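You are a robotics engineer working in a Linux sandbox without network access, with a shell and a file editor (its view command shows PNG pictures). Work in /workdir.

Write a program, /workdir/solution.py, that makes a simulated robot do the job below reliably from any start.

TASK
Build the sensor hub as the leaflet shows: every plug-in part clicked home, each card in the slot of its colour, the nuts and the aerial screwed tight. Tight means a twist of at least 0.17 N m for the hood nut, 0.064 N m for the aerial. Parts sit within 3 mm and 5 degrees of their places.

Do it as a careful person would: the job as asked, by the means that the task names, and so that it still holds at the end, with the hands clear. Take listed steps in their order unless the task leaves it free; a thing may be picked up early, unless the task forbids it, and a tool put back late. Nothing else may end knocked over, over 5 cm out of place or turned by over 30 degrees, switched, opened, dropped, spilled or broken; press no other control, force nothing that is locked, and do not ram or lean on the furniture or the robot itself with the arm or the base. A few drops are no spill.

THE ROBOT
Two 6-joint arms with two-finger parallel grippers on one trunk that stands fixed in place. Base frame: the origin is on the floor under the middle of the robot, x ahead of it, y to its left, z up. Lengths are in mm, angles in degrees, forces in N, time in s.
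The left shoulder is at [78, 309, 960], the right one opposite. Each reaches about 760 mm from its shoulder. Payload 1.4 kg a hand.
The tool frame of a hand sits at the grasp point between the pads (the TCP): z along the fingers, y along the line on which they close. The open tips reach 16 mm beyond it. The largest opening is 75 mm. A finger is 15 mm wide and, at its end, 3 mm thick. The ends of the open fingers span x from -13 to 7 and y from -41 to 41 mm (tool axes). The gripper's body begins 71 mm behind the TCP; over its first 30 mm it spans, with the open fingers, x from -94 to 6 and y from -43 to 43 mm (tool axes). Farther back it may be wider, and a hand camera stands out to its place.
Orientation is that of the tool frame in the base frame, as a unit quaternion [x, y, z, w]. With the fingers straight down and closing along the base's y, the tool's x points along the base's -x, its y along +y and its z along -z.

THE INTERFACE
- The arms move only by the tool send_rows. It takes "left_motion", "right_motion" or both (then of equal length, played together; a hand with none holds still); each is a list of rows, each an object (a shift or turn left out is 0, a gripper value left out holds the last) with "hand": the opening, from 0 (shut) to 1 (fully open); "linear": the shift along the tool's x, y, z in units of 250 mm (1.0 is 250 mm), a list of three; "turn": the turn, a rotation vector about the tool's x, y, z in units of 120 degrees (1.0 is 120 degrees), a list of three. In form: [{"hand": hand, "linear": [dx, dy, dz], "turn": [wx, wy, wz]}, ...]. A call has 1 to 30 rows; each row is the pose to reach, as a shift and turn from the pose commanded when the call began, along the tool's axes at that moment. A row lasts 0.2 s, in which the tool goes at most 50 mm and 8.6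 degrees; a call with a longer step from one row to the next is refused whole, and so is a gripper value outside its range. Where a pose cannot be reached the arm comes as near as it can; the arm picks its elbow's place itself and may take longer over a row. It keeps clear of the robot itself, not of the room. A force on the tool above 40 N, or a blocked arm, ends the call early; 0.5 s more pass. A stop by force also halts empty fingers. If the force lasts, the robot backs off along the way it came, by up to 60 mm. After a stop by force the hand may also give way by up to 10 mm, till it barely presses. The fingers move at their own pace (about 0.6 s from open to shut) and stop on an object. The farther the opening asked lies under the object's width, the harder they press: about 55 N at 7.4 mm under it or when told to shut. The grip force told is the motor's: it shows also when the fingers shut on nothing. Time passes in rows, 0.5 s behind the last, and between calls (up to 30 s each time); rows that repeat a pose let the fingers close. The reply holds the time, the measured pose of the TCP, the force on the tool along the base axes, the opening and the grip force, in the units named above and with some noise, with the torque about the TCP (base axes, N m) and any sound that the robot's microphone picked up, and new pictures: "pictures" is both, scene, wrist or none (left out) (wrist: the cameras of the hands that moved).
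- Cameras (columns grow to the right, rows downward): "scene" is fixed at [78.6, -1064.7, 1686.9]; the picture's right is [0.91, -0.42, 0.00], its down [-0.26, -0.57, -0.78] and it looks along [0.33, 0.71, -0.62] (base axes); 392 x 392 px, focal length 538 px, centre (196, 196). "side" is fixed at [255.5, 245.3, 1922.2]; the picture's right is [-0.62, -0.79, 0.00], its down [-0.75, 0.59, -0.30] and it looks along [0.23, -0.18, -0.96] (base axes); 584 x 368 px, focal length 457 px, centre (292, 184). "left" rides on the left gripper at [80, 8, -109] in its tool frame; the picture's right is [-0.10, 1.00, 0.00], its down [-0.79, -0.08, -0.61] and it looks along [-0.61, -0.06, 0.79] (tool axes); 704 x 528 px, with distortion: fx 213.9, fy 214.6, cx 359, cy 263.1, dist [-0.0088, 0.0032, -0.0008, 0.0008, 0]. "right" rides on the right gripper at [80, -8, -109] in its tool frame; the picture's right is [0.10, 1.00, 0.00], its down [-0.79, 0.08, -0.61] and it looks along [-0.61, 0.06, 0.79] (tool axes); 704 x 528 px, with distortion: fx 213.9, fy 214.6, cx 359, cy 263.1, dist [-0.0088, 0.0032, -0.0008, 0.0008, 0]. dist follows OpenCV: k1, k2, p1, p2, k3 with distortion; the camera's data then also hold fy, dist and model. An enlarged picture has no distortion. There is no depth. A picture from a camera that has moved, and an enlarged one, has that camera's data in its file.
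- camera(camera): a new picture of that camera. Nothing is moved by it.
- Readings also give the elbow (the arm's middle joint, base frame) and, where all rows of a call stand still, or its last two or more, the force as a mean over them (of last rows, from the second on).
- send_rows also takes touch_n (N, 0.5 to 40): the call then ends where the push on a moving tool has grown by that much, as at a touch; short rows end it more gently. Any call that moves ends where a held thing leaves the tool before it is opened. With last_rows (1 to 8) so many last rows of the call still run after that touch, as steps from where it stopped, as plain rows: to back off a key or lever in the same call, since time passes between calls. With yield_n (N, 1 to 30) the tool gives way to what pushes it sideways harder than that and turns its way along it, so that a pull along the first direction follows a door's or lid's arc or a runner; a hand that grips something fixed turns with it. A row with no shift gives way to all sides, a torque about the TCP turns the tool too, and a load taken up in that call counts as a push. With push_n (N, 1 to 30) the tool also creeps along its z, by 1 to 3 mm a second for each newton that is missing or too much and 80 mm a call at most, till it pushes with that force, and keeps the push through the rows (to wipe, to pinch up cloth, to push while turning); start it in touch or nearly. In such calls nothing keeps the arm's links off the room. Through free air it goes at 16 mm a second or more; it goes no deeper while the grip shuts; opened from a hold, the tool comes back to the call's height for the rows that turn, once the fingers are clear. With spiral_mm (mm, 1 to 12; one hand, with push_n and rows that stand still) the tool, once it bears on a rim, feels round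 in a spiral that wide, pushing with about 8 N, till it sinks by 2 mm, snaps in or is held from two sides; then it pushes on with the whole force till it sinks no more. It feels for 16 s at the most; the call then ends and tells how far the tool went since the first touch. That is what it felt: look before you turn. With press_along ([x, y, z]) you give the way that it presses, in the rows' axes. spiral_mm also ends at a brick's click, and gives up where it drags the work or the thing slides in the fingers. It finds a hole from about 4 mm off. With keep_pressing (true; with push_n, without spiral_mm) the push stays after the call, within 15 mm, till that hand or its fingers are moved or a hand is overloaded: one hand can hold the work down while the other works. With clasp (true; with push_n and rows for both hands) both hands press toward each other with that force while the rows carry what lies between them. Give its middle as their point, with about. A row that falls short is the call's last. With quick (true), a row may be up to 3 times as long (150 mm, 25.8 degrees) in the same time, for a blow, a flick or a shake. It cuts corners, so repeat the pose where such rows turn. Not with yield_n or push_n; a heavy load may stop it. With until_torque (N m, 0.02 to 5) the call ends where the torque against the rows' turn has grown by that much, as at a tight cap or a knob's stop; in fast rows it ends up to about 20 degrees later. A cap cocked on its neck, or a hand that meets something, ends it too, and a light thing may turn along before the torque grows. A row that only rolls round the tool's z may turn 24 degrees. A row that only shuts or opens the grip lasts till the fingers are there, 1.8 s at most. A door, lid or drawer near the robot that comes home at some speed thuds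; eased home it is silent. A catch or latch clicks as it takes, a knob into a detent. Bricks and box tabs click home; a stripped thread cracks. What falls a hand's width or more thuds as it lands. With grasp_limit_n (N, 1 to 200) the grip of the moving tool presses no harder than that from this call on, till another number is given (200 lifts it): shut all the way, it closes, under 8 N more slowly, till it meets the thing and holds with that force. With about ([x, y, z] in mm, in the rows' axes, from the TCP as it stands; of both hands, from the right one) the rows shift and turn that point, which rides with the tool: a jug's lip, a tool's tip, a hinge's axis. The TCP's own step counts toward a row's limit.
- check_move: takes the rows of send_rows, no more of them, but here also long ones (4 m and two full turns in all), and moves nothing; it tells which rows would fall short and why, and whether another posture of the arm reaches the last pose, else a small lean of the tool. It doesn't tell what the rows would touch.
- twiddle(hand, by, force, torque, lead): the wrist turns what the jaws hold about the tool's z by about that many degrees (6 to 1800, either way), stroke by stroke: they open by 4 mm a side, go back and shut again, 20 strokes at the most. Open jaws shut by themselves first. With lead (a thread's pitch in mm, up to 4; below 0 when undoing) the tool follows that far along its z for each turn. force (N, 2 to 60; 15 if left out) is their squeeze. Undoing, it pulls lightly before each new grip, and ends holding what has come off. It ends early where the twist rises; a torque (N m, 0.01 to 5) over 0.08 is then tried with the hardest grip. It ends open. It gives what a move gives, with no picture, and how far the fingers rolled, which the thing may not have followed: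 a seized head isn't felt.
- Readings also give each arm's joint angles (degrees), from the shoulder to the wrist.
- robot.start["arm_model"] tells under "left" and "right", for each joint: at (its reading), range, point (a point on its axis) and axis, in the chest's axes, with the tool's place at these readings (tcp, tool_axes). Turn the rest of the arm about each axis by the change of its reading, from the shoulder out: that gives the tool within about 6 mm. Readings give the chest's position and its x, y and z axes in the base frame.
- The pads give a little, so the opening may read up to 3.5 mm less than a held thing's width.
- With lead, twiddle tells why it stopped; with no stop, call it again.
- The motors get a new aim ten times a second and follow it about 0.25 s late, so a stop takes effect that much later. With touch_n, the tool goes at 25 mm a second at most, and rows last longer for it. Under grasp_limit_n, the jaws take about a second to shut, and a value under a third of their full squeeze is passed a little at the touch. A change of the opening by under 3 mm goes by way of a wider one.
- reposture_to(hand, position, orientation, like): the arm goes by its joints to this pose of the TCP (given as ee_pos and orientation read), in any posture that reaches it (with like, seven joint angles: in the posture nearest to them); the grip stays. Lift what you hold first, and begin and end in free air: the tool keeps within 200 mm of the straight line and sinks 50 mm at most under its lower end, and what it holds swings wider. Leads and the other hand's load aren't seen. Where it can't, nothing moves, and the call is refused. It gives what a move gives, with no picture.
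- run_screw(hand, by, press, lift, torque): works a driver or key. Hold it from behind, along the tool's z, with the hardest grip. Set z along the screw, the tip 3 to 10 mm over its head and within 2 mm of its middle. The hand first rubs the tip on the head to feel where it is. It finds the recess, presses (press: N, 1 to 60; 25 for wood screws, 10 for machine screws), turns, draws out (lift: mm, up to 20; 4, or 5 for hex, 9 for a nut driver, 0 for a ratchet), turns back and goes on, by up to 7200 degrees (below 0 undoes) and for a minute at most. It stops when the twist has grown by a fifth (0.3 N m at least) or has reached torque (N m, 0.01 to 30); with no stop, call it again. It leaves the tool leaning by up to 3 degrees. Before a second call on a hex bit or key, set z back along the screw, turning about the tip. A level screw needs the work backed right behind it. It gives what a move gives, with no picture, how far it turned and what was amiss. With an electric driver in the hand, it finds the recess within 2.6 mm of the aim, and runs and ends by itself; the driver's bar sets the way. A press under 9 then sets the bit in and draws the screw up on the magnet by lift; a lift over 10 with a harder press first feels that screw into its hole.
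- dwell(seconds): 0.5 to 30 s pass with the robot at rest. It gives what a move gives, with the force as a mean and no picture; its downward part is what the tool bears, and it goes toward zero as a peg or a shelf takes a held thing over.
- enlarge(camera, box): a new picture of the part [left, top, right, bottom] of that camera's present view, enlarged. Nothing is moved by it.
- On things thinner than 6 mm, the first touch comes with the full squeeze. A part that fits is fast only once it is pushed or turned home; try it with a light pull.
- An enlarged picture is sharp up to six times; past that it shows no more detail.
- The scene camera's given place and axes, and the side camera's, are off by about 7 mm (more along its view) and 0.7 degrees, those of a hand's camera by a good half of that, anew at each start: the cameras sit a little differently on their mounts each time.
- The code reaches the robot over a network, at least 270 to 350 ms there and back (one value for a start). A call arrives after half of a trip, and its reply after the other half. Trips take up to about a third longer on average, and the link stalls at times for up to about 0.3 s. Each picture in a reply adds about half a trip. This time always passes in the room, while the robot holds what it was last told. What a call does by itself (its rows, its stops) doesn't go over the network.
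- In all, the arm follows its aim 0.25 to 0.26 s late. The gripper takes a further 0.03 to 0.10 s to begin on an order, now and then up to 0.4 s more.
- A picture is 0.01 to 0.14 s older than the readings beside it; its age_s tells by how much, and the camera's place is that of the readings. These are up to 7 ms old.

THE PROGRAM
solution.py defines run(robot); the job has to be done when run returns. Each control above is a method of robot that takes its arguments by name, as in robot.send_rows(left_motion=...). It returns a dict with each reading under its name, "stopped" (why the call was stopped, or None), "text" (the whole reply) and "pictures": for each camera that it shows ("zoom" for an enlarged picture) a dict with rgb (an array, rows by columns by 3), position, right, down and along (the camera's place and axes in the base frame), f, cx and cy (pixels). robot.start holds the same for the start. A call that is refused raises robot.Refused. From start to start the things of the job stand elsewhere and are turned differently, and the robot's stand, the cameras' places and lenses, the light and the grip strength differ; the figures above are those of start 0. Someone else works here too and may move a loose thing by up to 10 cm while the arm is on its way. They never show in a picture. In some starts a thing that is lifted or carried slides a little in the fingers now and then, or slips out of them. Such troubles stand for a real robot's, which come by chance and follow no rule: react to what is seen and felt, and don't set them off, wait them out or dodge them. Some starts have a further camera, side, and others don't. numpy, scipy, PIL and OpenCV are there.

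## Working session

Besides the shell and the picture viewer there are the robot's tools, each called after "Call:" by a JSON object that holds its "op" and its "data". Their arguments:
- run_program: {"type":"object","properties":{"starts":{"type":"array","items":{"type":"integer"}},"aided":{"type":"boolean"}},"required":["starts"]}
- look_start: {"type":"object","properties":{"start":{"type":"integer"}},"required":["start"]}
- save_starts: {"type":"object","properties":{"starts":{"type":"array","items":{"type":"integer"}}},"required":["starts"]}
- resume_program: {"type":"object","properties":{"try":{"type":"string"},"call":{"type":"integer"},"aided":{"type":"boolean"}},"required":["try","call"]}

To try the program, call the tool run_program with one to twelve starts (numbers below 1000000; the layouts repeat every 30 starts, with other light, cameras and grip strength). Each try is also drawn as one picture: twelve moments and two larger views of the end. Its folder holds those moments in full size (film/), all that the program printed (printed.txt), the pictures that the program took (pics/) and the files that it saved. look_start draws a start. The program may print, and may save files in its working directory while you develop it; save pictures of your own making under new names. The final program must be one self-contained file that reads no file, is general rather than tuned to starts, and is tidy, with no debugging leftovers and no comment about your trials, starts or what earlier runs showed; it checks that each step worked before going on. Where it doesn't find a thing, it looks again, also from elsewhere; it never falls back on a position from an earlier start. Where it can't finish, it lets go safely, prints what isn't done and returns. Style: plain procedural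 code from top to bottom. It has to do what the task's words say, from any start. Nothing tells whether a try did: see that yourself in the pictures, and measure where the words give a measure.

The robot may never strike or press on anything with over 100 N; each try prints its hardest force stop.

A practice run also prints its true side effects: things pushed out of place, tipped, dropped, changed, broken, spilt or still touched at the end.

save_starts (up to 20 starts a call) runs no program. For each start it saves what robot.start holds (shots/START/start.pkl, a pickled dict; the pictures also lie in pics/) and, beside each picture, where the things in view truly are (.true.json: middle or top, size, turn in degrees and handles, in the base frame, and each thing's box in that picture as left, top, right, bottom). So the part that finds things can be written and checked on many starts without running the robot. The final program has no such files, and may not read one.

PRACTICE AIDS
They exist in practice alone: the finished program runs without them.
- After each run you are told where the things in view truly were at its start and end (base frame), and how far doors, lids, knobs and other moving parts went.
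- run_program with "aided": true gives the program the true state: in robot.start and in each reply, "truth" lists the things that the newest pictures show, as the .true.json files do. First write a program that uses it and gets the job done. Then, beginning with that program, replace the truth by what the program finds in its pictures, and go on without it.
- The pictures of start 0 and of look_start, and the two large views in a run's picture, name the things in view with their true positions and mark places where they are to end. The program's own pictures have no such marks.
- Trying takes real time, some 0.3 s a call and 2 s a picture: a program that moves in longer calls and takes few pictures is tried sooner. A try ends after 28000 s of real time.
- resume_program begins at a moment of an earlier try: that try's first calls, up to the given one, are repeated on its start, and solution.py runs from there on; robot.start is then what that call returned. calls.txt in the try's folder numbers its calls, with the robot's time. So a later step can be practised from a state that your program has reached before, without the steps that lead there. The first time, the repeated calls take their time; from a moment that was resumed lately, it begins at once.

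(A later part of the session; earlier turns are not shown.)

```bash
cd /workdir && cat src/k_handle.py src/l_drag.py
```

```text
# ---------------------------------------------------------------- picking up and putting down

def holding(hand):
    """Whether the fingers still have their thing between them. If not, it counts as lost."""
    arm = ARMS[hand]
    if arm['held'] is not None and arm['width'] < min(3, arm['gripped'] / 2):
        lose(arm['held'])
    return arm['held'] is not None


def see_held(picture, thing, least=0.5):
    """Corrects the pose of a held thing by a picture. A good view also finds it after it has visibly slid in the fingers."""
    if register(picture, thing, least, 20):
        return True
    big, before = thing['kind'] in BIG, {key: WORLD[key].copy() for key in ('state', 'spread')}
    ends, expected = np.outer((0, 2), MIDDLES[thing['kind']]), seen_from(picture, thing)
    slid = np.kron(np.eye(2), inv(own_pose(thing))[:3, :3]) * ((3, 0.5, 3, 0.5, 4, 0.5) if big else (4, 0.5, 4, 1, 8, 1))
    WORLD['spread'][np.ix_(thing['slots'], thing['slots'])] += slid @ slid.T
    seen = register(picture, thing, least + 0.17, 40)
    moved = project(picture, apply(seen_from(picture, thing), ends)) - project(picture, apply(expected, ends))
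    if not seen or (not big and np.abs(moved).max() * expected[2, 3] / picture['f'] < 1.5):
        WORLD.update(before)
    return seen


def turn_aside(thing, hold, width):
    """Closing askew, the fingers turn a thing till it is as wide as they stand. Gives the grasp that has come of that."""
    pose, block = pose_of(thing), block_of(HOLDS[thing['kind']], pose_of(thing))
    for angle in sorted(range(-60, 61, 3), key=abs):
        spin = shift(*block.mean(0)) @ turn(0, 0, angle) @ shift(*-block.mean(0))
        if np.ptp(apply(spin, block) @ (pose @ hold['pose'])[:3, 1]) < width + 3:
            set_pose(thing, spin @ pose, np.zeros(6))
            return hold if abs(angle) < 8 else {**hold, 'pose': inv(spin @ pose) @ pose @ hold['pose'], 'width': width}
    return hold


def close_on(hand, thing, hold):
    """Shuts the fingers on a thing. Tells whether they stopped at its width."""
    grip(hand, 0)
    width = ARMS[hand]['width']
    if not (width > (1.5 if thing['kind'] == 'flex' else 5) if hold['use'] == 'rough' else abs(width + 1 - hold['width']) < 3.5):
        return False
    if hold['use'] == 'rough' and thing['kind'] in BIG:
        hold = turn_aside(thing, hold, width)
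    off = twist(inv(tool_pose(hand)) @ pose_of(thing) @ hold['pose']) * (1, 0, 1, 0, 1, 0)
    set_pose(thing, tool_pose(hand) @ from_twist(off) @ inv(hold['pose']), np.zeros(6), hand)
    slack = np.kron(np.eye(2), hold['pose'][:3, :3]) * (1, 0.4, 1, 0.7, 1.5, 0.7) * (2 if thing['kind'] in CARDS else 1)
    lever = np.eye(6)
    lever[:3, 3:] = np.cross(apply(hold['pose'], vec(0, 0, 12)), np.radians(np.eye(3))).T
    WORLD['spread'][np.ix_(thing['slots'], thing['slots'])] = lever @ slack @ slack.T @ lever.T
    ARMS[hand].update(held=thing, gripped=width, hold=hold)
    return True


def let_go(hand):
    """Opens the fingers as far as there is room, and lifts them off the thing."""
    arm, thing = ARMS[hand], ARMS[hand]['held']
    width, cloud = max(arm['gripped'], arm['hold']['width']), obstacles()
    spare = next((spare for spare in (14, 10, 7) if clearance(gripper(min(75, width + spare)), tool_pose(hand), cloud) > 0.5), 4)
    set_pose(thing, pose_of(thing), (2, 2, 2, 2, 2, 3))
    arm['held'] = None
    play({hand: [resting(hand)] * 3}, width + spare)
    slide(hand, raised(tool_pose(hand), 45))


def feel_bench(hand, pose):
    """If there is room, goes on from a pose till the open fingers touch the bench, which tells how high the tool truly is.

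    A touch at quite another height casts doubt on how far the fingertips are from the camera."""
    tips = np.array([(x, side * ARMS[hand]['width'] / 2, 16) for x in (-7, 6) for side in (-1, 1)])
    points = apply(pose, tips)
    lowest, drop = np.argmin(points[:, 2]), points[:, 2].min() - TABLE
    if drop > 16 or not WORLD['bench'][cells_of(points)].all() or clearance(gripper(ARMS[hand]['width']), raised(pose, -drop), obstacles(), 3) < 2:
        return False
    if bear(hand, raised(pose, -drop - 5), points[lowest], 0.5):
        tip, rates = linearised(lambda: tool_pose(hand) @ shift(*tips[lowest]), SLOTS[hand])
        if not correct(tip[2:3, :3] @ rates[:3], vec(TABLE - 0.7 - tip[2, 3]), np.full((1, 1), 0.8 ** 2), 12):
            slots, farther = SLOTS[hand][[12, 14, 21, 23]], vec(-1.1, 1.7, 1.1, -1.7)
            WORLD['spread'][np.ix_(slots, slots)] += np.outer(farther, farther)
    return True


def pick(hand, thing, hold):
    """Takes a thing with a grasp, unless it turns out to lie differently. Tells whether it is in the hand."""
    def tool(height):
        return raised(pose_of(thing) @ hold['pose'], height)
    planned, edgewise, hemmed = tool(0), hold['use'] == 'give', hemmed_in(thing)
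    travel(hand, tool(55), hold['opening'])
    if not confirm(hand, thing):
        discover(hand)
        return False
    if norm(twist(inv(planned) @ tool(0)) * (1, 1, 1, 2, 2, 2)) > 30:
        return False
    settle(hand, tool(20), 3, 2)
    if not (observe(hand, thing) or confirm(hand, thing)) or (edgewise and hemmed_in(thing) and not hemmed):
        return False
    thing['failed'].append((hand, hold['pose']))
    thing['elusive'] = False
    if not edgewise:
        feel_bench(hand, tool(0))
    settle(hand, tool(4 * edgewise), 1.5, 3)
    if edgewise and (hemmed or not feel_bench(hand, tool(0))):
        bear(hand, tool(-1), tool(0)[:3, 3], 0.5)
    sideways, height, _ = miss_of(hand, tool(0), tool(0)[:3, 3])
    if max(sideways, height) < 5.5 and not close_on(hand, thing, hold):
        grip(hand, hold['opening'])
        loosen(thing, looseness(thing['kind'], pose_of(thing)))
    slide(hand, raised(tool_pose(hand), 40))
    if holding(hand):
        thing['failed'].pop()
    return ARMS[hand]['held'] is not None


def put_down(hand, spot):
    """Sets the held thing down on the bench in a pose, and looks where it stands then."""
    thing, rough = ARMS[hand]['held'], ARMS[hand]['hold']['use'] == 'rough'

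    def tool(height):
        return raised(spot @ inv(own_pose(thing)), height)
    travel(hand, tool(30))
    if holding(hand):
        if not rough:
            see_held(snap(hand, corners_of(thing), 15), thing)
        settle(hand, tool(8), 3, 1)
        bear(hand, tool(-2), spot[:3, 3], 0.5)
    if holding(hand):
        let_go(hand)
        thing['failed'] = []
        set_pose(thing, upright(*place_of(thing)[:2], 0, yaw_of(pose_of(thing) @ inv(spot))) @ shift(*-apply(spot, MIDDLES[thing['kind']])[:2], 0)
                 @ spot, looseness(thing['kind'], spot))
        if rough and thing['kind'] not in SCREWED:
            lose(thing)
        if not (thing['found'] and confirm(hand, thing)):
            discover(hand)


def meeting_place(giver, takers):
    """Where in the air the other hand can best take the held card, and with which of the grasps (with their costs)."""
    taker, held, side = OTHER[giver], inv(own_pose(ARMS[giver]['held'])), SIDE[giver]
    turns = np.array([pointing(side * yaw, tilt) @ turn(0, 0, roll) for yaw in (-30, 0, 30, 60, 90)
                      for tilt in range(0, 91, 15) for roll in range(-120, 121, 20)])
    tools = np.concatenate([shift(x, side * y, 940) @ turns for x in (340, 400, 460) for y in (0, 80)])
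    options, cloud = [], obstacles()
    for cost, hold in takers:
        giving = tools @ inv(hold['pose']) @ held
        apart = side * ((giving - tools) @ vec(-40, 0, -166, 1))[:, 1]
        costs = (cost + meeting_cost(held, hold) + reach_cost(giver, giving) + reach_cost(taker, tools) + reach_cost(taker, tools @ shift(0, 0, -50))
                 + np.maximum(0, 200 - apart) / 60 + (tools[:, 2, 2] + giving[:, 2, 2] + 2) ** 2)
        options += [(costs[i], giving[i], tools[i], hold) for i in np.argsort(costs)[:12] if costs[i] < np.inf]
    for _, giving, taking, hold in sorted(options, key=first):
        if (min(clearance(gripper(75), pose, cloud) for pose in (giving, taking)) >= 20
                and clearance(WRIST, taking, arm_points(giver, joints_for(giver, giving))) > 10):
            return giving, hold
    return None, None


def hand_over(giver, job):
    """Passes a card that is held by its edges to the other hand, which takes its grip block."""
    taker, card, holds = OTHER[giver], ARMS[giver]['held'], fitting_grasps(job['kind'])
    see_held(snap(giver, corners_of(card), 15), card)
    costs = fitting_costs(job, holds)[HANDS.index(taker)]
    giving, hold = meeting_place(giver, [(costs[i], holds[i]) for i in np.argsort(costs)[:8] if costs[i] < np.inf])
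    if giving is None:
        return False

    def tool(back):
        return pose_of(card) @ hold['pose'] @ shift(0, 0, -back)
    travel(giver, giving)
    if holding(giver):
        see_held(snap(giver, corners_of(card), 15), card)
        travel(taker, tool(60), hold['width'] + 16, alone=False)
    for back in (22, 0):
        if not holding(giver):
            return False
        see_held(snap(taker, corners_of(card), 25), card, 0.42)
        settle(taker, tool(back), 3 if back else 1.2, 3)
    if not close_on(taker, card, hold):
        grip(taker, hold['width'] + 16)
        slide(taker, tool_pose(taker) @ shift(0, 0, -60))
        return False
    ARMS[giver]['held'] = None
    grip(giver, 75)
    slide(giver, tool_pose(giver) @ shift(0, 0, -70))
    return holding(taker)


def set_aside(hand):
    """Puts whatever the hand holds down on a free spot."""
    if holding(hand):
        thing, cloud = ARMS[hand]['held'], obstacles()
        rests = resting_poses(thing['kind'])[:3 if thing['kind'] in CARDS else 5] + [grounded('board', pose_of(thing))] * (thing is the('board'))
        spots, numbers, costs = spots_for(thing, rests)
        tools = spots @ inv(own_pose(thing))
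        costs += reach_cost(hand, tools) + 10 * (tools[:, 2, 2] + 1) + 5 * ((numbers == 0) == (thing['kind'] in CARDS))
        for i in np.argsort(costs)[:600]:
            if costs[i] < np.inf and crowding(ARMS[hand]['width'] + 12, raised(tools[i], 2), cloud) < np.inf:
                return put_down(hand, spots[i])
        if len(spots):
            put_down(hand, spots[np.argmin(costs)])


def lying_in(outlines, thing):
    """The loose things, besides one, that lie in or beside an area."""
    near = distance_from(footprints(outlines)) < MARGIN
    return [other for other in known(thing, the('chassis')) if not other['home'] and (near & footprints([corners_of(other)])).any()]


def shift_to(spot, hand, thing, hold):
    """Moves a thing to a spot on the bench. A large one first gets room made for it."""
    if thing['kind'] in BIG:
        clear_area([apply(spot, CORNERS[thing['kind']])], thing)
    if thing['found'] and not lying_in([apply(spot, CORNERS[thing['kind']])], thing) and pick(hand, thing, hold):
        if ARMS[hand]['hold'] is hold:
            put_down(hand, spot)
        set_aside(hand)


def move_away(in_the_way):
    """Moves parts to where they can be taken for their jobs later, until in_the_way() names none that can be moved."""
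    for _ in range(24):
        look_for_lost()
        for thing in sorted(in_the_way(), key=lambda thing: (len(thing['failed']), thing['kind'] not in BIG)):
            jobs = [job for job in JOBS if job['kind'] == thing['kind']]
            cost, hand, hold, spot = plan(thing, min(jobs, key=lambda job: abs(place_of(thing)[1] / 5 + job['pose'][0, 3])), must_move=True)
            if np.isfinite(cost):
                shift_to(spot, hand, thing, hold)
                break
        else:
            break


def clear_area(outlines, owner):
    """Moves the parts out of an area that a thing needs."""
    kept = WORLD['kept']
    WORLD['kept'] = kept + [points + MARGIN * unit(points - points.mean(0)) for points in outlines]
    move_away(lambda: lying_in(outlines, owner))
    WORLD['kept'] = kept


def make_way(thing):
    """Moves the parts that lie beside a thing, or between it and the nearer arm. Tells whether any was moved."""
    way = min(((shoulder(hand)[:3, 3] - place_of(thing)) * (1, 1, 0) for hand in HANDS), key=norm)
    lane = [apply(upright(*place_of(thing), np.degrees(np.arctan2(way[1], way[0]))), box((-25, 160), (-30, 30), (0, 1), 'table')['points'])]
    before = len(lying_in(lane, thing))
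    clear_area(lane, thing)
    return len(lying_in(lane, thing)) < before


def out_of_reach():
    """The small parts that will be hard to take when their turn has come."""
    def cost(thing):
        cloud = hub_points(next(job for job in JOBS[::-1] if job['kind'] == thing['kind']))
        return picking_costs(thing, carrying_grasps(thing['kind'], pose_of(thing), 15), cloud).min()
    return [thing for thing in known() if thing['kind'] not in BIG + ('aerial',) and len(thing['failed']) < 3 and cost(thing) > 8]


def on_hub():
    """The small parts that lie loose on the hub."""
    return [thing for thing in lying_in([corners_of(the('chassis'))], None) if perched(thing['kind'], pose_of(thing)) and len(thing['failed']) < 6]


def fetch(job):
    """Gets a part for a job into a hand, held so that it can go into its place. Gives that hand, or None."""
    for _ in range(18):
        move_away(lambda: [thing for thing in on_hub() if thing['kind'] != job['kind']])
        if not search(job['kind']):
            return None
        loose = [thing for thing in known() if thing['kind'] == job['kind'] and not thing['home']]
        fallen = [thing for thing in on_hub() if thing['kind'] == job['kind']]
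        cost, hand, hold, spot, thing = min(((*plan(thing, job), thing) for thing in fallen or loose), key=first)
        if np.isinf(cost):
            if not make_way(thing):
                lose(thing)
        elif spot is not None:
            shift_to(spot, hand, thing, hold)
        elif pick(hand, thing, hold):
            if hold['use'] == 'fit':
                return hand
            if hand_over(hand, job):
                return OTHER[hand]
            set_aside(hand)
    return None


# ---------------------------------------------------------------- drawing the chassis into reach

SOLE = np.array([(x, y, 0.0) for x in (-150, 150) for y in (-80, 80)])
LIFT = 62
LEAD = vec(40, 40, 0, 0, 0, 15)


def hub_cost(x, y, yaw):
    """How badly the hands reach the screws, and the sockets from the front, with the chassis at a place."""
    hub = upright(x, y, TABLE, yaw)
    screws = apply(hub, np.array([on_chassis(job)[:3, 3] for job in JOBS if job['kind'] in SCREWED]))
    reach = np.min([np.linalg.norm((screws - shoulder(hand)[:3, 3])[:, :2], axis=1) for hand in HANDS], 0)
    return ((np.maximum(0, reach - 435) / 28) ** 2).sum() + (wrap(yaw + 90) / 15) ** 2 + (y / 110) ** 2 + (max(0, 410 - x) / 30) ** 2


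def way_between(*stops):
    """Poses of the chassis, a short step apart, through stops (x, y, yaw)."""
    places = [place for a, b in zip(stops, stops[1:]) for place in np.linspace(a, b, int(norm((b - a) * (1, 1, 2.5)) / 15) + 2)[1:]]
    return [upright(x, y, TABLE, yaw) for x, y, yaw in places]


def swept(way):
    return [apply(pose, SOLE) for pose in way]


def chassis_way():
    """The best way for the chassis to a place where all work on it is in reach, with few parts to clear from it."""
    pose = pose_of(the('chassis'))
    start = vec(*pose[:2, 3], yaw_of(pose))
    fixed = ~WORLD['bench'] & ~footprints([apply(pose, SOLE)])
    outlines = [(8 if thing['kind'] in RAISED else 4 if thing['kind'] == 'hood' else 0.3,
                 np.nonzero(distance_from(footprints([corners_of(thing)])) < MARGIN + 2)) for thing in known(the('chassis'))]

    def trouble(way):
        area = footprints(swept(way))
        return (area & fixed).sum() / 12 + sum(price for price, cells in outlines if area[cells].any())
    goals = sorted((hub_cost(*goal), goal) for goal in itertools.product(range(380, 541, 8), range(-200, 201, 20), range(-130, -49, 10)))
    goals = sorted((cost + trouble([upright(x, y, TABLE, yaw)]), cost, (x, y, yaw)) for cost, (x, y, yaw) in goals[:1500])
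    best = hub_cost(*start) - 1.5, []
    for least, cost, (x, y, yaw) in goals[:60]:
        for angle in [angle for angle in wrap(yaw - start[2]) + vec(-360, 0, 360) if abs(angle) < 230 and least < best[0]]:
            goal = vec(x, y, start[2] + angle)
            for early in ((1, 1, 1), (1, 0, 0), (0, 1, 0), (1, 1, 0), (1, 0, 1), (0, 0, 1)):
                way = way_between(start, np.where(early, goal, start), goal)
                best = min(best, (cost + trouble(way) + len(way) / 25, way), key=first)
    return best[1]


def post_holds(way):
    """For each hand a grasp on one of the chassis's posts, and how many steps of the way both can follow."""
    cloud, way = obstacles(the('chassis')), np.array([pose_of(the('chassis'))] + way)
    way = way[np.maximum.accumulate([abs(yaw_of(inv(way[0]) @ pose)) for pose in way]) < 55]
    holds = {post: [(pinch(*post, PLATE + 35, heading, tilt), tilt) for heading in range(0, 360, 15) for tilt in range(0, 49, 8)] for post in POSTS}
    costs = {(hand, post): np.array([np.maximum.accumulate(np.maximum(reach_cost(hand, way @ hold), reach_cost(hand, raised(way @ hold, LIFT))))
                                     + (tilt / 30) ** 2 for hold, tilt in holds[post]]) for hand in HANDS for post in POSTS}
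    for steps in sorted({len(way) - 1, *range(2, len(way) - 1, 2)} - {0}, reverse=True):
        stops, options = way[[0, steps // 2, steps]], []
        for hand, post in zip(HANDS, sorted(POSTS, key=lambda post: -apply(stops[1], vec(*post, 0))[1])):
            ranked = [(costs[hand, post][i, steps], holds[post][i][0]) for i in np.argsort(costs[hand, post][:, steps])]
            options.append([(cost, hold) for cost, hold in ranked[:40] if cost < np.inf
                            and min(clearance(gripper(40), pose @ hold, cloud, 4) for pose in stops) > 3])
        for (_, left), (_, right) in sorted(itertools.product(*options), key=lambda pair: pair[0][0] + pair[1][0])[:300]:
            if all(arm_gap('left', joints_for('left', raised(pose @ left, a)), joints_for('right', raised(pose @ right, b))) > 40
                   for a, b in ((0, 0), (0, LIFT), (LIFT, LIFT)) for pose in stops):
                return {'left': left, 'right': right}, steps
    return None, 0


def drag(way):
    """Takes the chassis by its posts and slides it along as much of the way as one grasp allows."""
    chassis = the('chassis')
    holds, steps = post_holds(way)
    if steps < 1:
        return
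    for hand in HANDS:
        park(hand)
    for hand in HANDS:
        planned, blocking = pose_of(chassis), len(lying_in(swept(way[:steps]), chassis))
        travel(hand, raised(planned @ holds[hand], LIFT), 40, alone=False)
        discover(hand)
        if not (observe(hand, chassis) or confirm(hand, chassis)):
            return
        if norm(twist(inv(planned) @ pose_of(chassis))) > 20 or len(lying_in(swept(way[:steps]), chassis)) > blocking:
            return
    for hand in HANDS:
        settle(hand, pose_of(chassis) @ holds[hand], 2.5, 3)
    call('send_rows', left_motion=[{'hand': 0}], right_motion=[{'hand': 0}])
    holds = {hand: inv(pose_of(chassis)) @ tool_pose(hand) for hand in HANDS}

    def dragged():
        ends = [(tool_pose(hand)[:2, 3] @ (1, 1j), holds[hand][:2, 3] @ (1, 1j)) for hand in HANDS]
        spin = (ends[0][0] - ends[1][0]) / (ends[0][1] - ends[1][1])
        middle = (ends[0][0] + ends[1][0] - spin / abs(spin) * (ends[0][1] + ends[1][1])) / 2
        return upright(middle.real, middle.imag, TABLE, np.degrees(np.angle(spin)))
    if all(ARMS[hand]['width'] > 5 for hand in HANDS):
        lead, parts = np.eye(4), np.array_split(np.array(way[:steps]), 1 + steps // 5)
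        for part in parts + [parts[-1][-1:]] * 3:
            if not play({hand: paced(hand, [aim_of(hand)] + [limited(joints_for(hand, pose @ lead @ holds[hand])) for pose in part], 10) for hand in HANDS}):
                break
            if norm(twist(inv(dragged()) @ way[steps - 1]) * (1, 1, 1, 2, 2, 2)) < 6:
                break
            lead = from_twist(np.clip(twist(lead) + 0.8 * twist(inv(dragged()) @ part[-1]), -LEAD, LEAD))
        play({hand: paced(hand, [aim_of(hand), ARMS[hand]['q']], 10) for hand in HANDS})
        set_pose(chassis, dragged(), (8, 8, 0.3, 0.1, 0.1, 4))
    call('send_rows', left_motion=[{'hand': 0.55}], right_motion=[{'hand': 0.55}])
    play({hand: leading(hand, line(hand, raised(tool_pose(hand), LIFT)), 25) for hand in HANDS})
    for hand in HANDS:
        observe(hand, chassis)


def place_chassis():
    for _ in range(9):
        way = chassis_way() if search('chassis') else []
        if not way:
            break
        WORLD['goal'] = way[-1]
        clear_area(swept(way), the('chassis'))
        drag(way)
    WORLD.pop('goal', None)
    move_away(out_of_reach)
    if any([make_way(thing) for thing in out_of_reach()]):
        move_away(out_of_reach)
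```

```bash
cd /workdir && cat src/j_grasps.py
```

```text
# ---------------------------------------------------------------- choosing grasps

# The block that the fingers pinch: its middle, length and width, its foot and top, and how low the fingertips go on it.
HOLDS = {'relay': (0, 0, 15, 28, 0, 27, 13), 'fuse': (0, 0, 26, 10, 0, 18, 11), 'flex': (0, 0, 24, 12, 0, 12, 7.2),
         'terminal': (0, 0, 22, 14, 0, 18, 11), 'board': (-3, 8, 22, 39, 0, 24.4, 6), 'hood': (0, 0, 56, 18, LID, LID + 16, LID + 3),
         'nut': (0, 0, 24, 24, 0, 14, 3.5), 'aerial': (0, 0, 15, 15, 0, 28, 7), **{colour: (0, 0, 12, 32, 34, 44, 35) for colour in CARDS}}
LEAD_END = (-5.5, 0, 9.7, 3.8, 31.2, 38, 31.5)
TILTS = (-35, -24, -12, 0, 10, 20, 28, 36, 43, 48, 52, 55, 57, 59, 62, 66)
SCREWED = ('nut', 'aerial')
# From how high a part has to come straight down to its place.
HEADROOM = {kind: 80 if kind == 'hood' else 70 if kind == 'board' else 45 if kind in CARDS else 20 for kind in HOLDS}
CHANCE = np.random.default_rng(0)
STAGING = 3.0
MARGIN = 7.0
OPEN_GRIPPER = edge_points(gripper(75))
# The leaflet's steps: the kind of part, the thing it goes on, and its place on that thing.
JOBS = [{'kind': kind, 'base': base, 'pose': shift(*place), 'done': False, 'failed': []} for kind, base, place in [
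    ('board', 'chassis', (0, 0, PLATE + 10.6)),
    *[(kind, 'board', (x, y, 0)) for kind in CARDS + ('relay', 'fuse') for x, y in PLACES[kind]],
    ('hood', 'chassis', (0, 24, PLATE + 1.8)),
    *[('nut', 'hood', (x, 0, LID)) for x, _ in POSTS],
    *[(kind, 'board', (x, y, 0)) for kind in ('flex', 'terminal') for x, y in PLACES[kind]],
    ('aerial', 'hood', (75, 0, LID + 3))]]


def goal_of(job):
    return pose_of(the(job['base'])) @ job['pose']


def on_chassis(job):
    """The drawn place of a job's part on the chassis."""
    return job['pose'] if job['base'] == 'chassis' else on_chassis(next(base for base in JOBS if base['kind'] == job['base'])) @ job['pose']


def pinch(x, y, low, heading, tilt):
    """The tool's pose with the fingertips over a point and their lowest corner at a height."""
    corner = 6.5 * np.clip(tilt / 40, -1, 1)
    rise = (6.5 - abs(corner)) * abs(np.sin(np.radians(tilt)))
    return shift(x, y, low + rise) @ pointing(heading, tilt) @ shift(0.5 - corner, 0, -16)


def grasp(use, pose, width, tilt, cost=0.0, family=None):
    """A way to hold a thing: what it serves for, the tool's pose in the thing's frame, the width pinched, and a cost."""
    return {'use': use, 'pose': pose, 'width': width, 'cost': cost + (tilt / 36) ** 2 + 0.5 * (tilt < 0), 'family': family}


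def fitting_grasps(kind):
    """The grasps with which a part can be put in its place."""
    x, y, length, width, _, _, low = HOLDS[kind]
    tilts = (0, 4, 8, 12) if kind in SCREWED else TILTS[1:] if kind in BIG else TILTS[1:-4]
    return [grasp('fit', pinch(x, y, low, heading, tilt), length if heading % 180 else width, tilt,
                  tilt / 4 * (kind in SCREWED), (heading % SYMMETRY.get(kind, 360), tilt))
            for heading in range(0, 360, 20 if kind in SCREWED else 90) for tilt in tilts]


def edge_grasps(kind):
    """The grasps across a lying card's side edges, which leave its grip block free for the other hand."""
    return [grasp('give', inv(rest) @ pinch(*apply(rest, vec(0, 0, 23))[:2], TABLE + 0.5, heading, tilt), 56, tilt)
            for rest in resting_poses(kind)[1:3] for heading in (0, 180) for tilt in TILTS[1:-7]]


def block_of(hold, pose):
    x, y, length, width, foot, top, _ = hold
    return apply(pose, np.array(list(itertools.product(span(x, length), span(y, width), (foot, top)))))


def carrying_grasps(kind, pose, step):
    """The grasps from above on a thing in any pose. A rough one is askew, and turns the thing as it closes.

    To reach far, the hand leans till its camera all but touches the bench, and nips a near edge or the end of a lead."""
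    grasps, ground = [], apply(pose, MIDDLES[kind] * (1, 1, 0))[2] if lean_of(pose) < 20 and kind == 'board' else TABLE
    level = pose[:3, np.argmin(np.abs(pose[2, :3]) + (0.1, 0, 0.2))]
    for hold in [HOLDS[kind]] + [LEAD_END] * (kind == 'flex' and lean_of(pose) < 20):
        x, y, _, width, foot, top, low = hold
        block, middle = block_of(hold, pose), apply(pose, vec(x, y, 0.4 * foot + 0.6 * top))
        low = max(TABLE + 1.5, block[:, 2].max() - (4.5 if kind in CARDS else max(top - low, 9)))
        for angle, tilt in itertools.product(range(0, 360, step), TILTS[-3:] if hold is LEAD_END else TILTS):
            heading = np.degrees(np.arctan2(level[1], level[0])) + angle
            ahead = turn(0, 0, heading)[:3, 0]
            height = max(low, min(ground + 3 + 2.9 * (tilt - 55), block[:, 2].max() - (7 if kind in BIG else 4.5)))
            near = np.sort((block - middle) @ ahead)[3] + 4
            for back in (0, near) if tilt > 55 and near < -2 and kind not in BIG + SCREWED else (0,):
                tool, extra = pinch(*(middle + back * ahead)[:2], height, heading, tilt), 4 * (back < 0) + 4 * (hold is LEAD_END)
                if kind in SCREWED and lean_of(pose) < 45:
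                    grasps.append(grasp('rough', inv(pose) @ tool, width, tilt, 0, tilt))
                elif (across := np.ptp(block @ tool[:3, 1])) < 62:
                    grasps.append(grasp('rough' if angle % 90 or extra else 'carry', inv(pose) @ tool, across, tilt, 0.5 + 4 * (angle % 90 > 0) + extra, tilt))
    return grasps


def crowding(opening, pose, cloud, roomy=4.0):
    gap = clearance(gripper(min(opening, 75)), pose, cloud, roomy)
    return 2.5 * (1 - gap / roomy) ** 2 if gap > 0 else np.inf


def setbacks(failures, grasps):
    """For each hand and grasp, a cost for the times that one like it has failed."""
    costs, poses = np.zeros((2, len(grasps))), np.array([each['pose'] for each in grasps])
    for hand, failed in failures:
        costs[HANDS.index(hand)] += 2 * (np.linalg.norm(twist(inv(failed) @ poses)[:, 3:], axis=1) < 15)
    return costs


def hub_pose():
    """Where the chassis is, or is being taken."""
    return WORLD.get('goal', pose_of(the('chassis')))


def hub_points(job):
    """Points on the hub as it will be when a job's turn has come."""
    before = next(i for i, other in enumerate(JOBS) if other is job)
    return apply(hub_pose(), np.concatenate([SKINS['chassis']] + [
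        apply(on_chassis(other), SKINS[other['kind']]) for i, other in enumerate(JOBS) if i < before or other['done']]))


def turning_range(hand, place, hold, most=4.5):
    """The longest run of headings, clockwise, through which a hand can turn a part at a place."""
    angles = np.arange(360, -360, -5)
    tools = place @ np.array([upright(0, 0, 2, angle) for angle in angles]) @ hold
    return max((run[1:] for run in np.split(angles, np.flatnonzero(approach_cost(hand, tools) > most))), key=len)


def fitting_costs(job, grasps):
    """For each hand and grasp, the cost of finishing a job with it."""
    place, cloud, costs = hub_pose() @ on_chassis(job), hub_points(job), np.full((2, len(grasps)), np.inf)
    if 'goal' not in WORLD:
        cloud = np.concatenate([cloud, obstacles(*[thing for thing in THINGS if thing['home'] or thing['kind'] in ('chassis', job['kind'])])])
    tools = place @ np.array([each['pose'] for each in grasps])
    reaches = np.array([approach_cost(hand, tools, HEADROOM[job['kind']]) for hand in HANDS])
    for family in {each['family'] for each in grasps if each['use'] == 'fit'}:
        alike = [i for i, each in enumerate(grasps) if each['family'] == family]
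        if job['kind'] in SCREWED:
            sweeps = vec(*[5 * len(turning_range(hand, place, grasps[alike[0]]['pose'], 2)) for hand in HANDS])
            cost = np.where(sweeps > 40, (240 / (sweeps + 1)) ** 2 - 1, np.inf)
        else:
            cost = np.min([reaches[:, i] + crowding(grasps[i]['width'] + 4, tools[i], cloud, 2.5) for i in alike], 0)
        costs[:, alike] = cost[:, None] + grasps[alike[0]]['cost']
    costs += setbacks(job['failed'], grasps)
    for i, each in enumerate(grasps):
        if each['use'] == 'give':
            for h in (0, 1):
                takers = [j for j in np.argsort(costs[1 - h]) if grasps[j]['use'] == 'fit' and costs[1 - h, j] < np.inf][:4]
                costs[h, i] = min([costs[1 - h, j] + meeting_cost(each['pose'], grasps[j]) for j in takers], default=np.inf)
    return costs


def meeting_cost(giver, taker):
    """How near two grippers come when both are on a card."""
    lifted = shift(0, 0, 2 * TABLE)
    return crowding(taker['width'] + 16, lifted @ taker['pose'], apply(lifted @ giver, OPEN_GRIPPER), 14)


def hemmed_in(thing):
    """Whether the fingertips may not get down beside a card: it rests on something, or they did not before."""
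    return place_of(thing)[2] > TABLE + 7 or abs(lean_of(pose_of(thing)) - 81) > 11 or len(thing['failed']) > 0


def picking_costs(thing, grasps, cloud):
    """For each hand and grasp, the cost of taking a thing from where it is. Notes how far the fingers should open."""
    tools = pose_of(thing) @ np.array([each['pose'] for each in grasps])
    costs = np.array([approach_cost(hand, tools) for hand in HANDS])
    for i, (each, tool) in enumerate(zip(grasps, tools)):
        if costs[:, i].min() < np.inf:
            cost, each['opening'] = np.inf, 75
            for spare in (16, 11, 7):
                if cost > (16 - spare) / 7 and abs(tool[2, 1]) < 0.6:
                    cost, each['opening'] = min((cost, each['opening']), (
                        crowding(each['width'] + spare, tool, cloud, 3) + (16 - spare) / 7, each['width'] + spare))
            costs[:, i] += cost + each['cost'] + 8 * (each['use'] == 'give' and hemmed_in(thing))
    return costs + setbacks(thing['failed'], grasps)


def movable_for(thing):
    """The small things that could be cleared away to make room for a large one that is still to be picked up."""
    return [other for other in known() if thing['kind'] in BIG and not thing['hand'] and not other['home'] and other['kind'] not in BIG + ('aerial',)]


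def spots_for(thing, rests):
    """Poses in which a thing could be put down with room round it, which rest each is, and their costs."""
    kind, movable = thing['kind'], movable_for(thing)
    taken = footprints([corners_of(other) for other in known(thing, *movable) if not other['hand']] + WORLD['kept'])
    room, parts = distance_from(taken | ~WORLD['bench']), np.array([place_of(other) for other in movable]).reshape(-1, 3)
    radii = vec(*[norm(np.ptp(corners_of(other), axis=0)[:2]) / 2 for other in movable])
    low, high = CORNERS[kind].min(0), CORNERS[kind].max(0)
    lattice = np.array(list(itertools.product(*[np.linspace(a, b, int((b - a) / 25) + 2) for a, b in zip(low, high)])))
    places = GRID[25:125:4, 55:345:4].reshape(-1, 3) * (1, 1, 0)
    places = places[room[cells_of(places)] > 15]
    spots, numbers, costs = [], [], []
    for (number, rest), yaw in itertools.product(enumerate(rests), range(0, 360, 15)):
        turned = turn(0, 0, yaw) @ rest
        gap = room[cells_of(places[:, None] + apply(turned, lattice))].min(1)
        here, gap = places[gap > 8], gap[gap > 8]
        local = apply(inv(turned), parts - here[:, None])
        covered = (np.maximum(low - local, local - high)[..., :2].max(2) < radii + 8).sum(1)
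        spots.append(turned + np.pad(here[..., None], ((0, 0), (0, 1), (3, 0))))
        numbers.append(np.full(len(here), number))
        costs.append((np.maximum(0, (25 if kind in BIG else 40) - gap) / 20) ** 2 + covered + number * (kind in BIG)
                     + np.linalg.norm((here - place_of(thing))[:, :2], axis=1) / 600)
    spots, numbers, costs = map(np.concatenate, (spots, numbers, costs))
    chosen = np.argsort(costs + 7 * CHANCE.random(len(costs)))[:2000]
    return spots[chosen], numbers[chosen], costs[chosen]


def plan(thing, job, must_move=False):
    """The cheapest way to get a thing to where a job needs it, putting it down up to twice for a new grasp.

    Gives the cost and the first step: a hand, a grasp, and the pose in which to put the thing down, or None."""
    kind, pose = thing['kind'], pose_of(thing)
    grasps = fitting_grasps(kind) + (edge_grasps(kind) if kind in CARDS else [])
    last, now = fitting_costs(job, grasps), picking_costs(thing, grasps, obstacles())
    h, i = np.unravel_index(np.argmin(now + last), now.shape)
    direct = np.inf if must_move else now[h, i] + last[h, i], HANDS[h], grasps[i], None
    if direct[0] < STAGING + 2 * last.min() + 0.5:
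        return direct
    fallen = kind not in CARDS and lean_of(pose) > 45
    rests = resting_poses(kind)[:5 if fallen else 1] if kind not in CARDS else resting_poses(kind)[slice(7, 11) if lean_of(pose) > 140 else slice(1, 3)]
    rests += [grounded(kind, pose)] * (kind == 'board')
    others = carrying_grasps(kind, pose, 15)
    costs, tilts = picking_costs(thing, others, obstacles()), vec(*[each['family'] for each in others])
    ranked = [np.where(tilts == tilt, row, np.inf) for row in costs for tilt in TILTS]
    best = sorted({i for row in ranked for i in np.argsort(row)[:6 if fallen else 3] if row[i] < np.inf})
    later = [each for rest in rests[kind not in SCREWED:] if fallen or kind in SCREWED
             for each in carrying_grasps(kind, rest, 90) if each['cost'] > 1]
    grasps += [others[i] for i in best] + later
    now = np.hstack([now, costs[:, best], np.full((2, len(later)), np.inf)])
    last = np.hstack([last, np.full((2, len(grasps) - last.shape[1]), np.inf)])
    cloud = obstacles(thing, *movable_for(thing))
    if must_move:
        last, cloud = np.minimum(last, 25), np.concatenate([cloud, hub_points(job)])
    return min(direct, plan_by_table(thing, rests, grasps, now, last, cloud), key=first)


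def plan_by_table(thing, rests, grasps, now, last, cloud):
    """The cheapest plan with stops on the bench, given the costs of each grasp now and at the last, and what is in the way."""
    spots, numbers, price = spots_for(thing, rests)
    if not len(spots):
        return np.inf, None, None, None
    tools, own = np.array([each['pose'] for each in grasps]), vec(*[each['cost'] for each in grasps])
    there, checked = np.full((len(spots), 2, len(grasps)), np.inf, np.float32), set()
    for (number, rest), (i, each) in itertools.product(enumerate(rests), enumerate(grasps)):
        if abs((rest @ tools[i])[2, 1]) < 0.2 and (cost := crowding(each['width'] + 10, rest @ tools[i], cloud[:0], 3)) < np.inf:
            for h, hand in enumerate(HANDS):
                there[numbers == number, h, i] = cost + approach_cost(hand, spots[numbers == number] @ tools[i])
    for _ in range(250):
        held, stages = last, []
        for _ in range(2):
            onward = (there + own + held).reshape(len(spots), -1)
            via = there + (onward.min(1) + price + STAGING)[:, None, None]
            stages.insert(0, (via, onward, held < last))
            held = np.minimum(last, via.min(0))
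        total = now + via.min(0)
        h, i = taken = np.unravel_index(np.argmin(total), total.shape)
        visits = []
        for via, onward, staged in stages:
            spot = np.argmin(via[:, taken[0], taken[1]])
            visits.append((spot, taken[1]))
            taken = np.unravel_index(np.argmin(onward[spot]), last.shape)
            visits.append((spot, taken[1]))
            if not staged[taken]:
                break
        if np.isinf(total[h, i]) or checked >= set(visits):
            return total[h, i], HANDS[h], grasps[i], spots[visits[0][0]]
        for spot, j in set(visits) - checked:
            cost = crowding(grasps[j]['width'] + 14, spots[spot] @ tools[j] @ shift(0, 0, -3), cloud, 6)
            there[spot, :, j] += cost * (cost > 0.3)
            price[np.linalg.norm((spots - spots[spot])[:, :2, 3], axis=1) < 30] += 0.2 * (cost > 1)
        checked |= set(visits)
    return np.inf, None, None, None
```

```bash
cd /workdir && cat src/f_move.py src/b_arm.py src/h_plan.py
```

```text
# ---------------------------------------------------------------- moving the arms

# In degrees of command: each joint's friction, and how unevenly it slips.
FRICTION = vec(0.25, 0.23, 0.46, 0.55, 0.42, 0.42)
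JERK = vec(0.09, 0.15, 0.28, 0.26, 0.11, 0.11)
JOINT_SETS = np.array(list(itertools.product((0, 1), repeat=6))[1:])
SHOULDER = np.eye(6)[1]
WEIGHTS = {'board': 1.6, 'hood': 2.6}


def levers(hand, point, q=None):
    """How a point that rides with the tool shifts and turns for a degree of each joint."""
    q = ARMS[hand]['q'] if q is None else q
    local = inv(tool_pose(hand, q)) @ shift(*point)
    return np.array([twist(shift(*-point) @ tool_pose(hand, q + 0.01 * e) @ local) for e in np.eye(6)]) * 100


def yielding(hand, point, q=None):
    """How far the command has to lead the joints for each newton and newton metre that the tool exerts at a point."""
    return np.degrees(levers(hand, point, q) * np.repeat((0.18 / np.pi, 1), 3) / STIFFNESS[:, None])


def stretch(hand, q):
    """How far out from the shoulder the wrist is, in metres. The shoulder's friction and sag grow with that."""
    return norm(apply(chain(hand, q), vec(-44, 0, -186))[:2]) / 1000


def resting(hand, q=None):
    """The command under which an arm stays at the joint readings q, or where it is, with its load."""
    q, thing = ARMS[hand]['q'] if q is None else q, ARMS[hand]['held']
    aim = q + SHOULDER * (0.13 - 0.55 * stretch(hand, q))
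    if thing is not None and thing['kind'] in WEIGHTS:
        aim += WEIGHTS[thing['kind']] * yielding(hand, (tool_pose(hand, q) @ own_pose(thing))[:3, 3], q)[:, 2]
    return aim


def sync(hand):
    """Gives the arm an absolute command, so that the command that later rows start from is known."""
    arm = ARMS[hand]
    arm['aim'] = np.clip(resting(hand), LOWEST + 1, HIGHEST - 1)
    pose, arm['synced'] = shoulder(hand) @ chain(hand, arm['aim']), True
    try:
        call('reposture_to', hand=hand, position=pose[:3, 3].tolist(), like=np.insert(arm['aim'], 2, 0).tolist(),
             orientation=Rotation.from_matrix(pose[:3, :3]).as_quat().tolist())
    except WORLD['robot'].Refused:
        arm['aim'] = arm['q']


def aim_of(hand):
    if not ARMS[hand]['synced']:
        sync(hand)
    return ARMS[hand]['aim']


def paced(hand, aims, pace):
    """Joint commands, one a row, that pass through the aims at no more than pace (mm a row)."""
    rows = []
    for a, b in zip(aims, aims[1:]):
        poses = np.array([chain(hand, q) for q in np.linspace(a, b, 7)])
        steps = twist(inv(poses[:-1]) @ poses[1:])
        length = 6 * max(np.linalg.norm(steps[:, :3], axis=1).max(), 5.5 * np.linalg.norm(steps[:, 3:], axis=1).max())
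        rows += list(np.linspace(a, b, int(length / pace) + 2)[1:])
    return rows


def play(rows, opening=None, **options):
    """Runs each hand's command through its list of joint aims, one a row. Tells whether nothing stopped it."""
    pace = 130 if options.get('quick') else 46
    rows = {hand: paced(hand, [aim_of(hand), *np.clip(aims, LOWEST - 1, HIGHEST + 1)], pace) for hand, aims in rows.items()}
    count = max(map(len, rows.values()))
    for begun in range(0, count, 30):
        motions = {}
        for hand, aims in rows.items():
            part = [aims[min(i, len(aims) - 1)] for i in range(begun, min(count, begun + 30))]
            steps = twist(inv(chain(hand, ARMS[hand]['aim'])) @ np.array([chain(hand, q) for q in part]))
            motions[hand + '_motion'] = [{'linear': (s[:3] / 250).tolist(), 'turn': (s[3:] / 120).tolist()} for s in steps]
            if opening is not None:
                motions[hand + '_motion'][0]['hand'] = float(np.clip(opening / 75, 0, 1))
            ARMS[hand]['aim'] = part[-1]
        call('send_rows', **motions, **options)
        if not all(ARMS[hand]['synced'] for hand in rows):
            return False
    return True


def leading(hand, path, pace):
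    """Joint commands for a path of joint readings. They first take up each joint's friction, and then lead it by that."""
    arm = ARMS[hand]
    aim_of(hand)
    steps = np.diff([arm['q'], *path], axis=0)
    ways = np.sign(steps) * (np.abs(steps) > 0.02)
    friction = FRICTION + SHOULDER * 1.55 * stretch(hand, path[-1])
    leads = resting(hand, path[-1]) - path[-1] + ways * (friction + np.maximum(0, ways * arm['stuck']))
    arm['stuck'] = np.clip(arm['stuck'] + 0.15 * ways[-1], -0.5, 0.5)
    return [arm['q'] + leads[0]] + paced(hand, [arm['q'] + leads[0], *(path + leads)], pace)


def follow(hand, path, pace=42, **options):
    """Takes a hand along a path of joint readings through free air. Tells whether it got there."""
    arm = ARMS[hand]
    play({hand: leading(hand, path, pace)}, **options)
    arm['synced'] &= np.abs(arm['aim'] - resting(hand)).max() < 5
    return arm['synced']


def line(hand, *poses, step=25):
    """Joint readings along straight lines from the tool's present pose through the poses."""
    path, here = [], tool_pose(hand)
    for pose in poses:
        change = twist(inv(here) @ pose)
        count = int(max(norm(change[:3]), 4 * norm(change[3:])) / step) + 1
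        path += [joints_for(hand, here @ from_twist(change * (i + 1) / count)) for i in range(count)]
        here = pose
    return path


def slide(hand, *poses, pace=25, **options):
    return follow(hand, line(hand, *poses), pace, **options)


def miss_of(hand, pose, point):
    """How far off the pose the tool is: sideways at the point, in height, and in angle."""
    error = tool_pose(hand) @ inv(pose)
    off = apply(error, point) - point
    return norm(off[:2]), off[2], norm(rotvec(error))


def settle(hand, pose, within, tries, point=None, above=0.0, size=30):
    """Brings the tool close to a pose nearby, or to that far above it on the shoulder's arc, by as few joints as will do.

    The miss is reckoned at a point of a thing of that size, and counts less along the arc."""
    miss = np.inf
    for _ in range(tries):
        rates = levers(hand, pose[:3, 3] if point is None else point)
        change = joints_for(hand, pose) - ARMS[hand]['q'] + SHOULDER * above / rates[1, 2]
        rates[:, :2] -= np.outer(rates[:, 2], np.clip(rates[1, :2] / rates[1, 2], -1, 1))
        rates *= 1, 1, 0.4, 0.3 + size / 250, 0.3 + size / 250, size / 57
        before, miss = miss, norm(change @ rates)
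        if miss < within or miss > max(4, 0.85 * before):
            break
        if miss > 7:
            slide(hand, tool_pose(hand, ARMS[hand]['q'] + change), pace=15)
            continue
        steps = np.array([change @ rates @ np.linalg.pinv(rates * used[:, None]) for used in JOINT_SETS])
        misses = (((steps - change) @ rates) ** 2).sum(1) + JOINT_SETS @ (JERK ** 2 * (rates ** 2).sum(1))
        follow(hand, [ARMS[hand]['q'] + steps[np.argmin(misses)]], 6)


def bear(hand, pose, point, force, arc=0.0):
    """Goes down to a pose and bears on whatever holds the tool back with up to that force.

    It goes the first bit of the way by the shoulder alone, whose arc is truer than a line of all joints."""
    q, rates = ARMS[hand]['q'], levers(hand, point)
    aims = leading(hand, [q - SHOULDER * arc / rates[1, 2]] * (arc > 0) + [joints_for(hand, pose)], 4)
    return play({hand: aims + paced(hand, [aims[-1], aims[-1] - force * yielding(hand, point)[:, 2]], 5)})


def grip(hand, opening, **options):
    return call('send_rows', **{hand + '_motion': [{'hand': float(np.clip(opening / 75, 0, 1))}]}, **options)


# ---------------------------------------------------------------- kinematics

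LOWEST = vec(-148, -88, 30, -88, 2, -118)
HIGHEST = vec(173, 118, 175, 88, 178, 118)
STIFFNESS = vec(80, 80, 80, 20, 10, 10)


def shoulder(hand):
    return shift(60, 300 * SIDE[hand], 960)


def chain(hand, q):
    """The tool's pose seen from the shoulder."""
    s = SIDE[hand]
    return (turn(0, 0, -s * q[0]) @ shift(20, 0, 0) @ turn(0, q[1], 0) @ shift(0, 0, 264)
            @ turn(0, q[2] - 90, 0) @ shift(245, 0, 60) @ turn(0, q[3], 0) @ shift(74, 0, 0)
            @ turn(0, 0, s * (q[4] - 90)) @ turn(-s * q[5], 0, 0) @ turn(0, 90, 0) @ shift(44, 0, 166.3))


def unchain(hand, pose):
    """The joint angles for tool poses seen from the shoulder. Out of reach, the elbow comes out straight."""
    x, y, z, place = (pose[..., :3, i] for i in range(4))
    wrist = place - 166.3 * z - 44 * x
    heading = np.arctan2(wrist[..., 1], wrist[..., 0])
    ahead = np.stack([np.cos(heading), np.sin(heading), 0 * heading], -1)
    aside = np.stack([-np.sin(heading), np.cos(heading), 0 * heading], -1)
    swing = np.arcsin(np.clip((z * aside).sum(-1), -1, 1))
    pitch = np.arctan2(-z[..., 2], (z * ahead).sum(-1))
    roll = np.arctan2((x * aside).sum(-1), (y * aside).sum(-1))
    out = (wrist * ahead).sum(-1) - 20 - 74 * np.cos(pitch)
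    up = wrist[..., 2] + 74 * np.sin(pitch)
    upper, fore = 264, np.hypot(245, 60)
    bend = np.arccos(np.clip((out ** 2 + up ** 2 - upper ** 2 - fore ** 2) / (2 * upper * fore), -1, 1))
    lift = np.arctan2(out, up) - np.arctan2(fore * np.sin(bend), upper + fore * np.cos(bend))
    elbow, s = bend + np.arctan2(60, 245), SIDE[hand]
    return np.degrees(np.stack([-s * heading, lift, elbow, pitch - lift - elbow + np.pi / 2,
                                s * swing + np.pi / 2, -s * roll], -1))


def leeway(q):
    return np.minimum(q - LOWEST, HIGHEST - q).min(-1)


def mount(hand):
    """The hand camera's given pose in the tool frame."""
    s = SIDE[hand]
    right, along = vec(-0.0978 * s, 0.9952, 0), vec(-0.6093, -0.0599 * s, 0.7907)
    return frame(vec(80, 8 * s, -109.1), np.stack([right, np.cross(along, right), along], 1))


# ---------------------------------------------------------------- ways through free space

PARKED = {hand: shift(250, 520 * s, 1000) @ pointing(40 * s, 10) for hand, s in SIDE.items()}
GRIPPERS = {}
BULGES = np.array([(x, side * y, z) for x, y, z in ((-140, 36, -205), (-140, 36, -132), (-96, 62, -80), (96, 24, -110)) for side in (-1, 1)])


def gripper(opening):
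    key = round(opening)
    if key not in GRIPPERS:
        GRIPPERS[key] = finger_shape(key) + WRIST
    return GRIPPERS[key]


def obstacles(*skipped):
    resting = [thing for thing in known(*skipped) if not thing['hand'] and not (thing['home'] and thing['home']['hand'])]
    return np.concatenate([WORLD['leaflet']] + [apply(pose_of(thing), SKINS[thing['kind']]) for thing in resting])


def boxed(points, low, high):
    x, y, z = points.T
    return points[(x > low[0]) & (x < high[0]) & (y > low[1]) & (y < high[1]) & (z > low[2]) & (z < high[2])]


def clearance(bodies, pose, cloud, enough=20.0):
    """How far convex bodies at a pose stay from a cloud of points and from the table, which the fingertips may touch."""
    points = np.array([body['points'] for body in bodies])
    lows, highs = apply(pose, points).min(1), apply(pose, points).max(1)
    gap = min(enough, (lows[:, 2] - TABLE + 3 * (points[:, 0, 2] > 0)).min())
    near = boxed(cloud, lows.min(0) - gap, highs.max(0) + gap)
    for body, low, high in zip(bodies, lows, highs):
        if len(near) and len(close := boxed(near, low - gap, high + gap)):
            gap = min(gap, (body['planes'] @ inv(pose) @ np.vstack([close.T, np.ones(len(close))])).max(0).min())
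    return gap


def load_of(hand):
    """The gripper's bodies and the box round what it holds."""
    thing, bodies = ARMS[hand]['held'], gripper(ARMS[hand]['width'])
    if thing is None:
        return bodies
    corners = CORNERS[thing['kind']]
    return bodies + [solid(apply(own_pose(thing), box(*zip(corners.min(0), corners.max(0)), 'black')['points']), 'black')]


def reach_cost(hand, poses):
    """What it costs to have the tool at poses: more near the joints' limits, near the trunk, and with the arm stretched or folded."""
    q = joints_for(hand, poses)
    spare, elbow, rear = leeway(q), q[..., 2], (poses[..., 0, :3] @ BULGES.T).min(-1) + poses[..., 0, 3]
    excesses = (12 - spare) / 8, (np.abs(elbow - 105) - 40) / 30, (52 - elbow) / 9, (185 - rear) / 25, (q[..., 0] - 56) / 8
    cost = sum(np.maximum(0, excess) ** 2 for excess in excesses)
    return np.where((spare > 2.5) & (rear > 150) & (q[..., 0] < 68), cost, np.inf)


def raised(pose, height):
    return shift(0, 0, height) @ pose


def approach_cost(hand, poses, height=20):
    """What it costs to bring the tool down to poses from a height above them."""
    return np.maximum(reach_cost(hand, poses), reach_cost(hand, raised(poses, height)))


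def limited(q):
    return np.clip(q, LOWEST + 1, HIGHEST - 1)


def route(hand, goal):
    """A path of joint readings to a tool pose: up, over or past everything in the way, and down."""
    start, bodies, cloud = tool_pose(hand), load_of(hand), np.concatenate([obstacles(), arm_points(OTHER[hand])])
    far = norm(twist(inv(start) @ goal) * (1, 1, 1, 2, 2, 2)) > 90
    needed = 15 if far else np.clip(min(clearance(bodies, start, cloud), clearance(bodies, goal, cloud)) - 1, 1, 15)
    points, best = np.concatenate([body['points'] for body in bodies]), None
    for height, inward in itertools.product(range(int(TABLE), 1061, 30), (0, 70, 140)[:1 + 2 * far]):
        up, down = ([limited(joints_for(hand, shift(0, 0, z - pose[2, 3]) @ pose))
                     for z in np.linspace(pose[2, 3], max(height, pose[2, 3]), int(max(0, height - pose[2, 3]) / 45 + 1.99))]
                    for pose in (start, goal))
        middle = tool_pose(hand, (up[-1] + down[-1]) / 2)
        middle = shift(*inward * unit((shoulder(hand) - middle)[:3, 3] * (1, 1, 0))) @ middle
        if inward and reach_cost(hand, middle) > 6:
            continue
        stops = [up[-1]] + [joints_for(hand, middle)] * (inward > 0) + [down[-1]]
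        across = [tool_pose(hand, q) for a, b in zip(stops, stops[1:]) for q in np.linspace(a, b, int(np.abs(a - b).max() / 3) + 3)]
        gap = min(apply(pose, points)[:, 2].min() for pose in across) - TABLE - 45 if far else 20
        gap = min(clearance(bodies, pose, cloud) for pose in across) - needed if gap > 0 else gap - 100
        if best is None or gap > best[0] + 1:
            best = gap, up[1:] + stops[1:-1] + down[::-1]
        if best[0] > -1:
            break
    return best[1]


def edge_points(bodies):
    return np.concatenate([np.linspace(body['points'][a], body['points'][b], 7) for body in bodies for a, b, _, _ in body['edges']])


def arm_points(hand, q=None):
    """Points over an arm's gripper and along its links, now or at the joint readings q."""
    q = ARMS[hand]['q'] if q is None else q
    elbow = apply(shoulder(hand) @ turn(0, 0, -SIDE[hand] * q[0]) @ shift(20, 0, 0) @ turn(0, q[1], 0), vec(0, 0, 264))
    links = np.linspace(elbow, apply(tool_pose(hand, q), vec(-80, 0, -166)), 12)
    links = (links[:, None] + 35 * np.vstack([np.eye(3), -np.eye(3)])).reshape(-1, 3)
    return np.concatenate([links, apply(tool_pose(hand, q), edge_points(load_of(hand)))])


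def arm_gap(hand, q, other_q=None):
    """How far an arm at the joint readings q stays from the other one."""
    return cKDTree(arm_points(OTHER[hand], other_q)).query(arm_points(hand, q), distance_upper_bound=100)[0].min()


def park(hand):
    if norm(tool_pose(hand)[:3, 3] - PARKED[hand][:3, 3]) > 40:
        travel(hand, PARKED[hand], alone=False)


def travel(hand, goal, opening=None, alone=True):
    """Goes to a pose through free air. Unless both hands are to work together, the other one makes way first."""
    if alone:
        park(OTHER[hand])
    if not follow(hand, route(hand, goal), opening=opening):
        holding(hand)
        follow(hand, route(hand, goal), opening=opening)


def viewpoint(hand, target, distance, steep=45, heading=None, working=None):
    """A tool pose from which the hand's camera sees a point past its own fingers, the other arm and the things.

    If the other arm is to work at the point, with the joint readings working, the view runs across its camera's."""
    outward = np.degrees(np.arctan2(*(target - shoulder(hand)[:3, 3])[1::-1]))
    options, other_view = [], unit(target - camera_pose(OTHER[hand], working)[:3, 3]) * (working is not None)
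    for yaw, tilt, far in itertools.product(outward + np.arange(-90, 91, 15), range(-20, 51, 10), distance * vec(1, 1.25, 1.6, 2.2)):
        pose = shift(*target) @ pointing(yaw, tilt) @ inv(shift(*lens(hand)[:3, 3] + far * vec(-0.31, 0, 0.95)))
        if (reach := reach_cost(hand, pose)) < np.inf:
            options.append((far / distance * 2 + abs(tilt + 18 - steep) / 30 + abs(wrap(yaw - (outward if heading is None else heading))) / 60
                            + reach / 4 + 5 * (other_view @ pose[:3, :3] @ vec(-0.31, 0, 0.95)) ** 4, pose))
    cloud, other = obstacles(), cKDTree(arm_points(OTHER[hand], working))
    tall = cKDTree(cloud[cloud[:, 2] > target[2] + 20])
    for _, pose in sorted(options, key=first):
        sight = np.linspace((pose @ lens(hand))[:3, 3], target, 60)
        if (other.query(sight[:-int(3600 / distance)])[0].min() > 15 and tall.query(sight)[0].min() > 8
                and clearance(load_of(hand), pose, cloud, 25) > 20
                and all(arm_gap(hand, joints_for(hand, pose), q) > 70 for q in (None, working))):
            return pose
    return None
```

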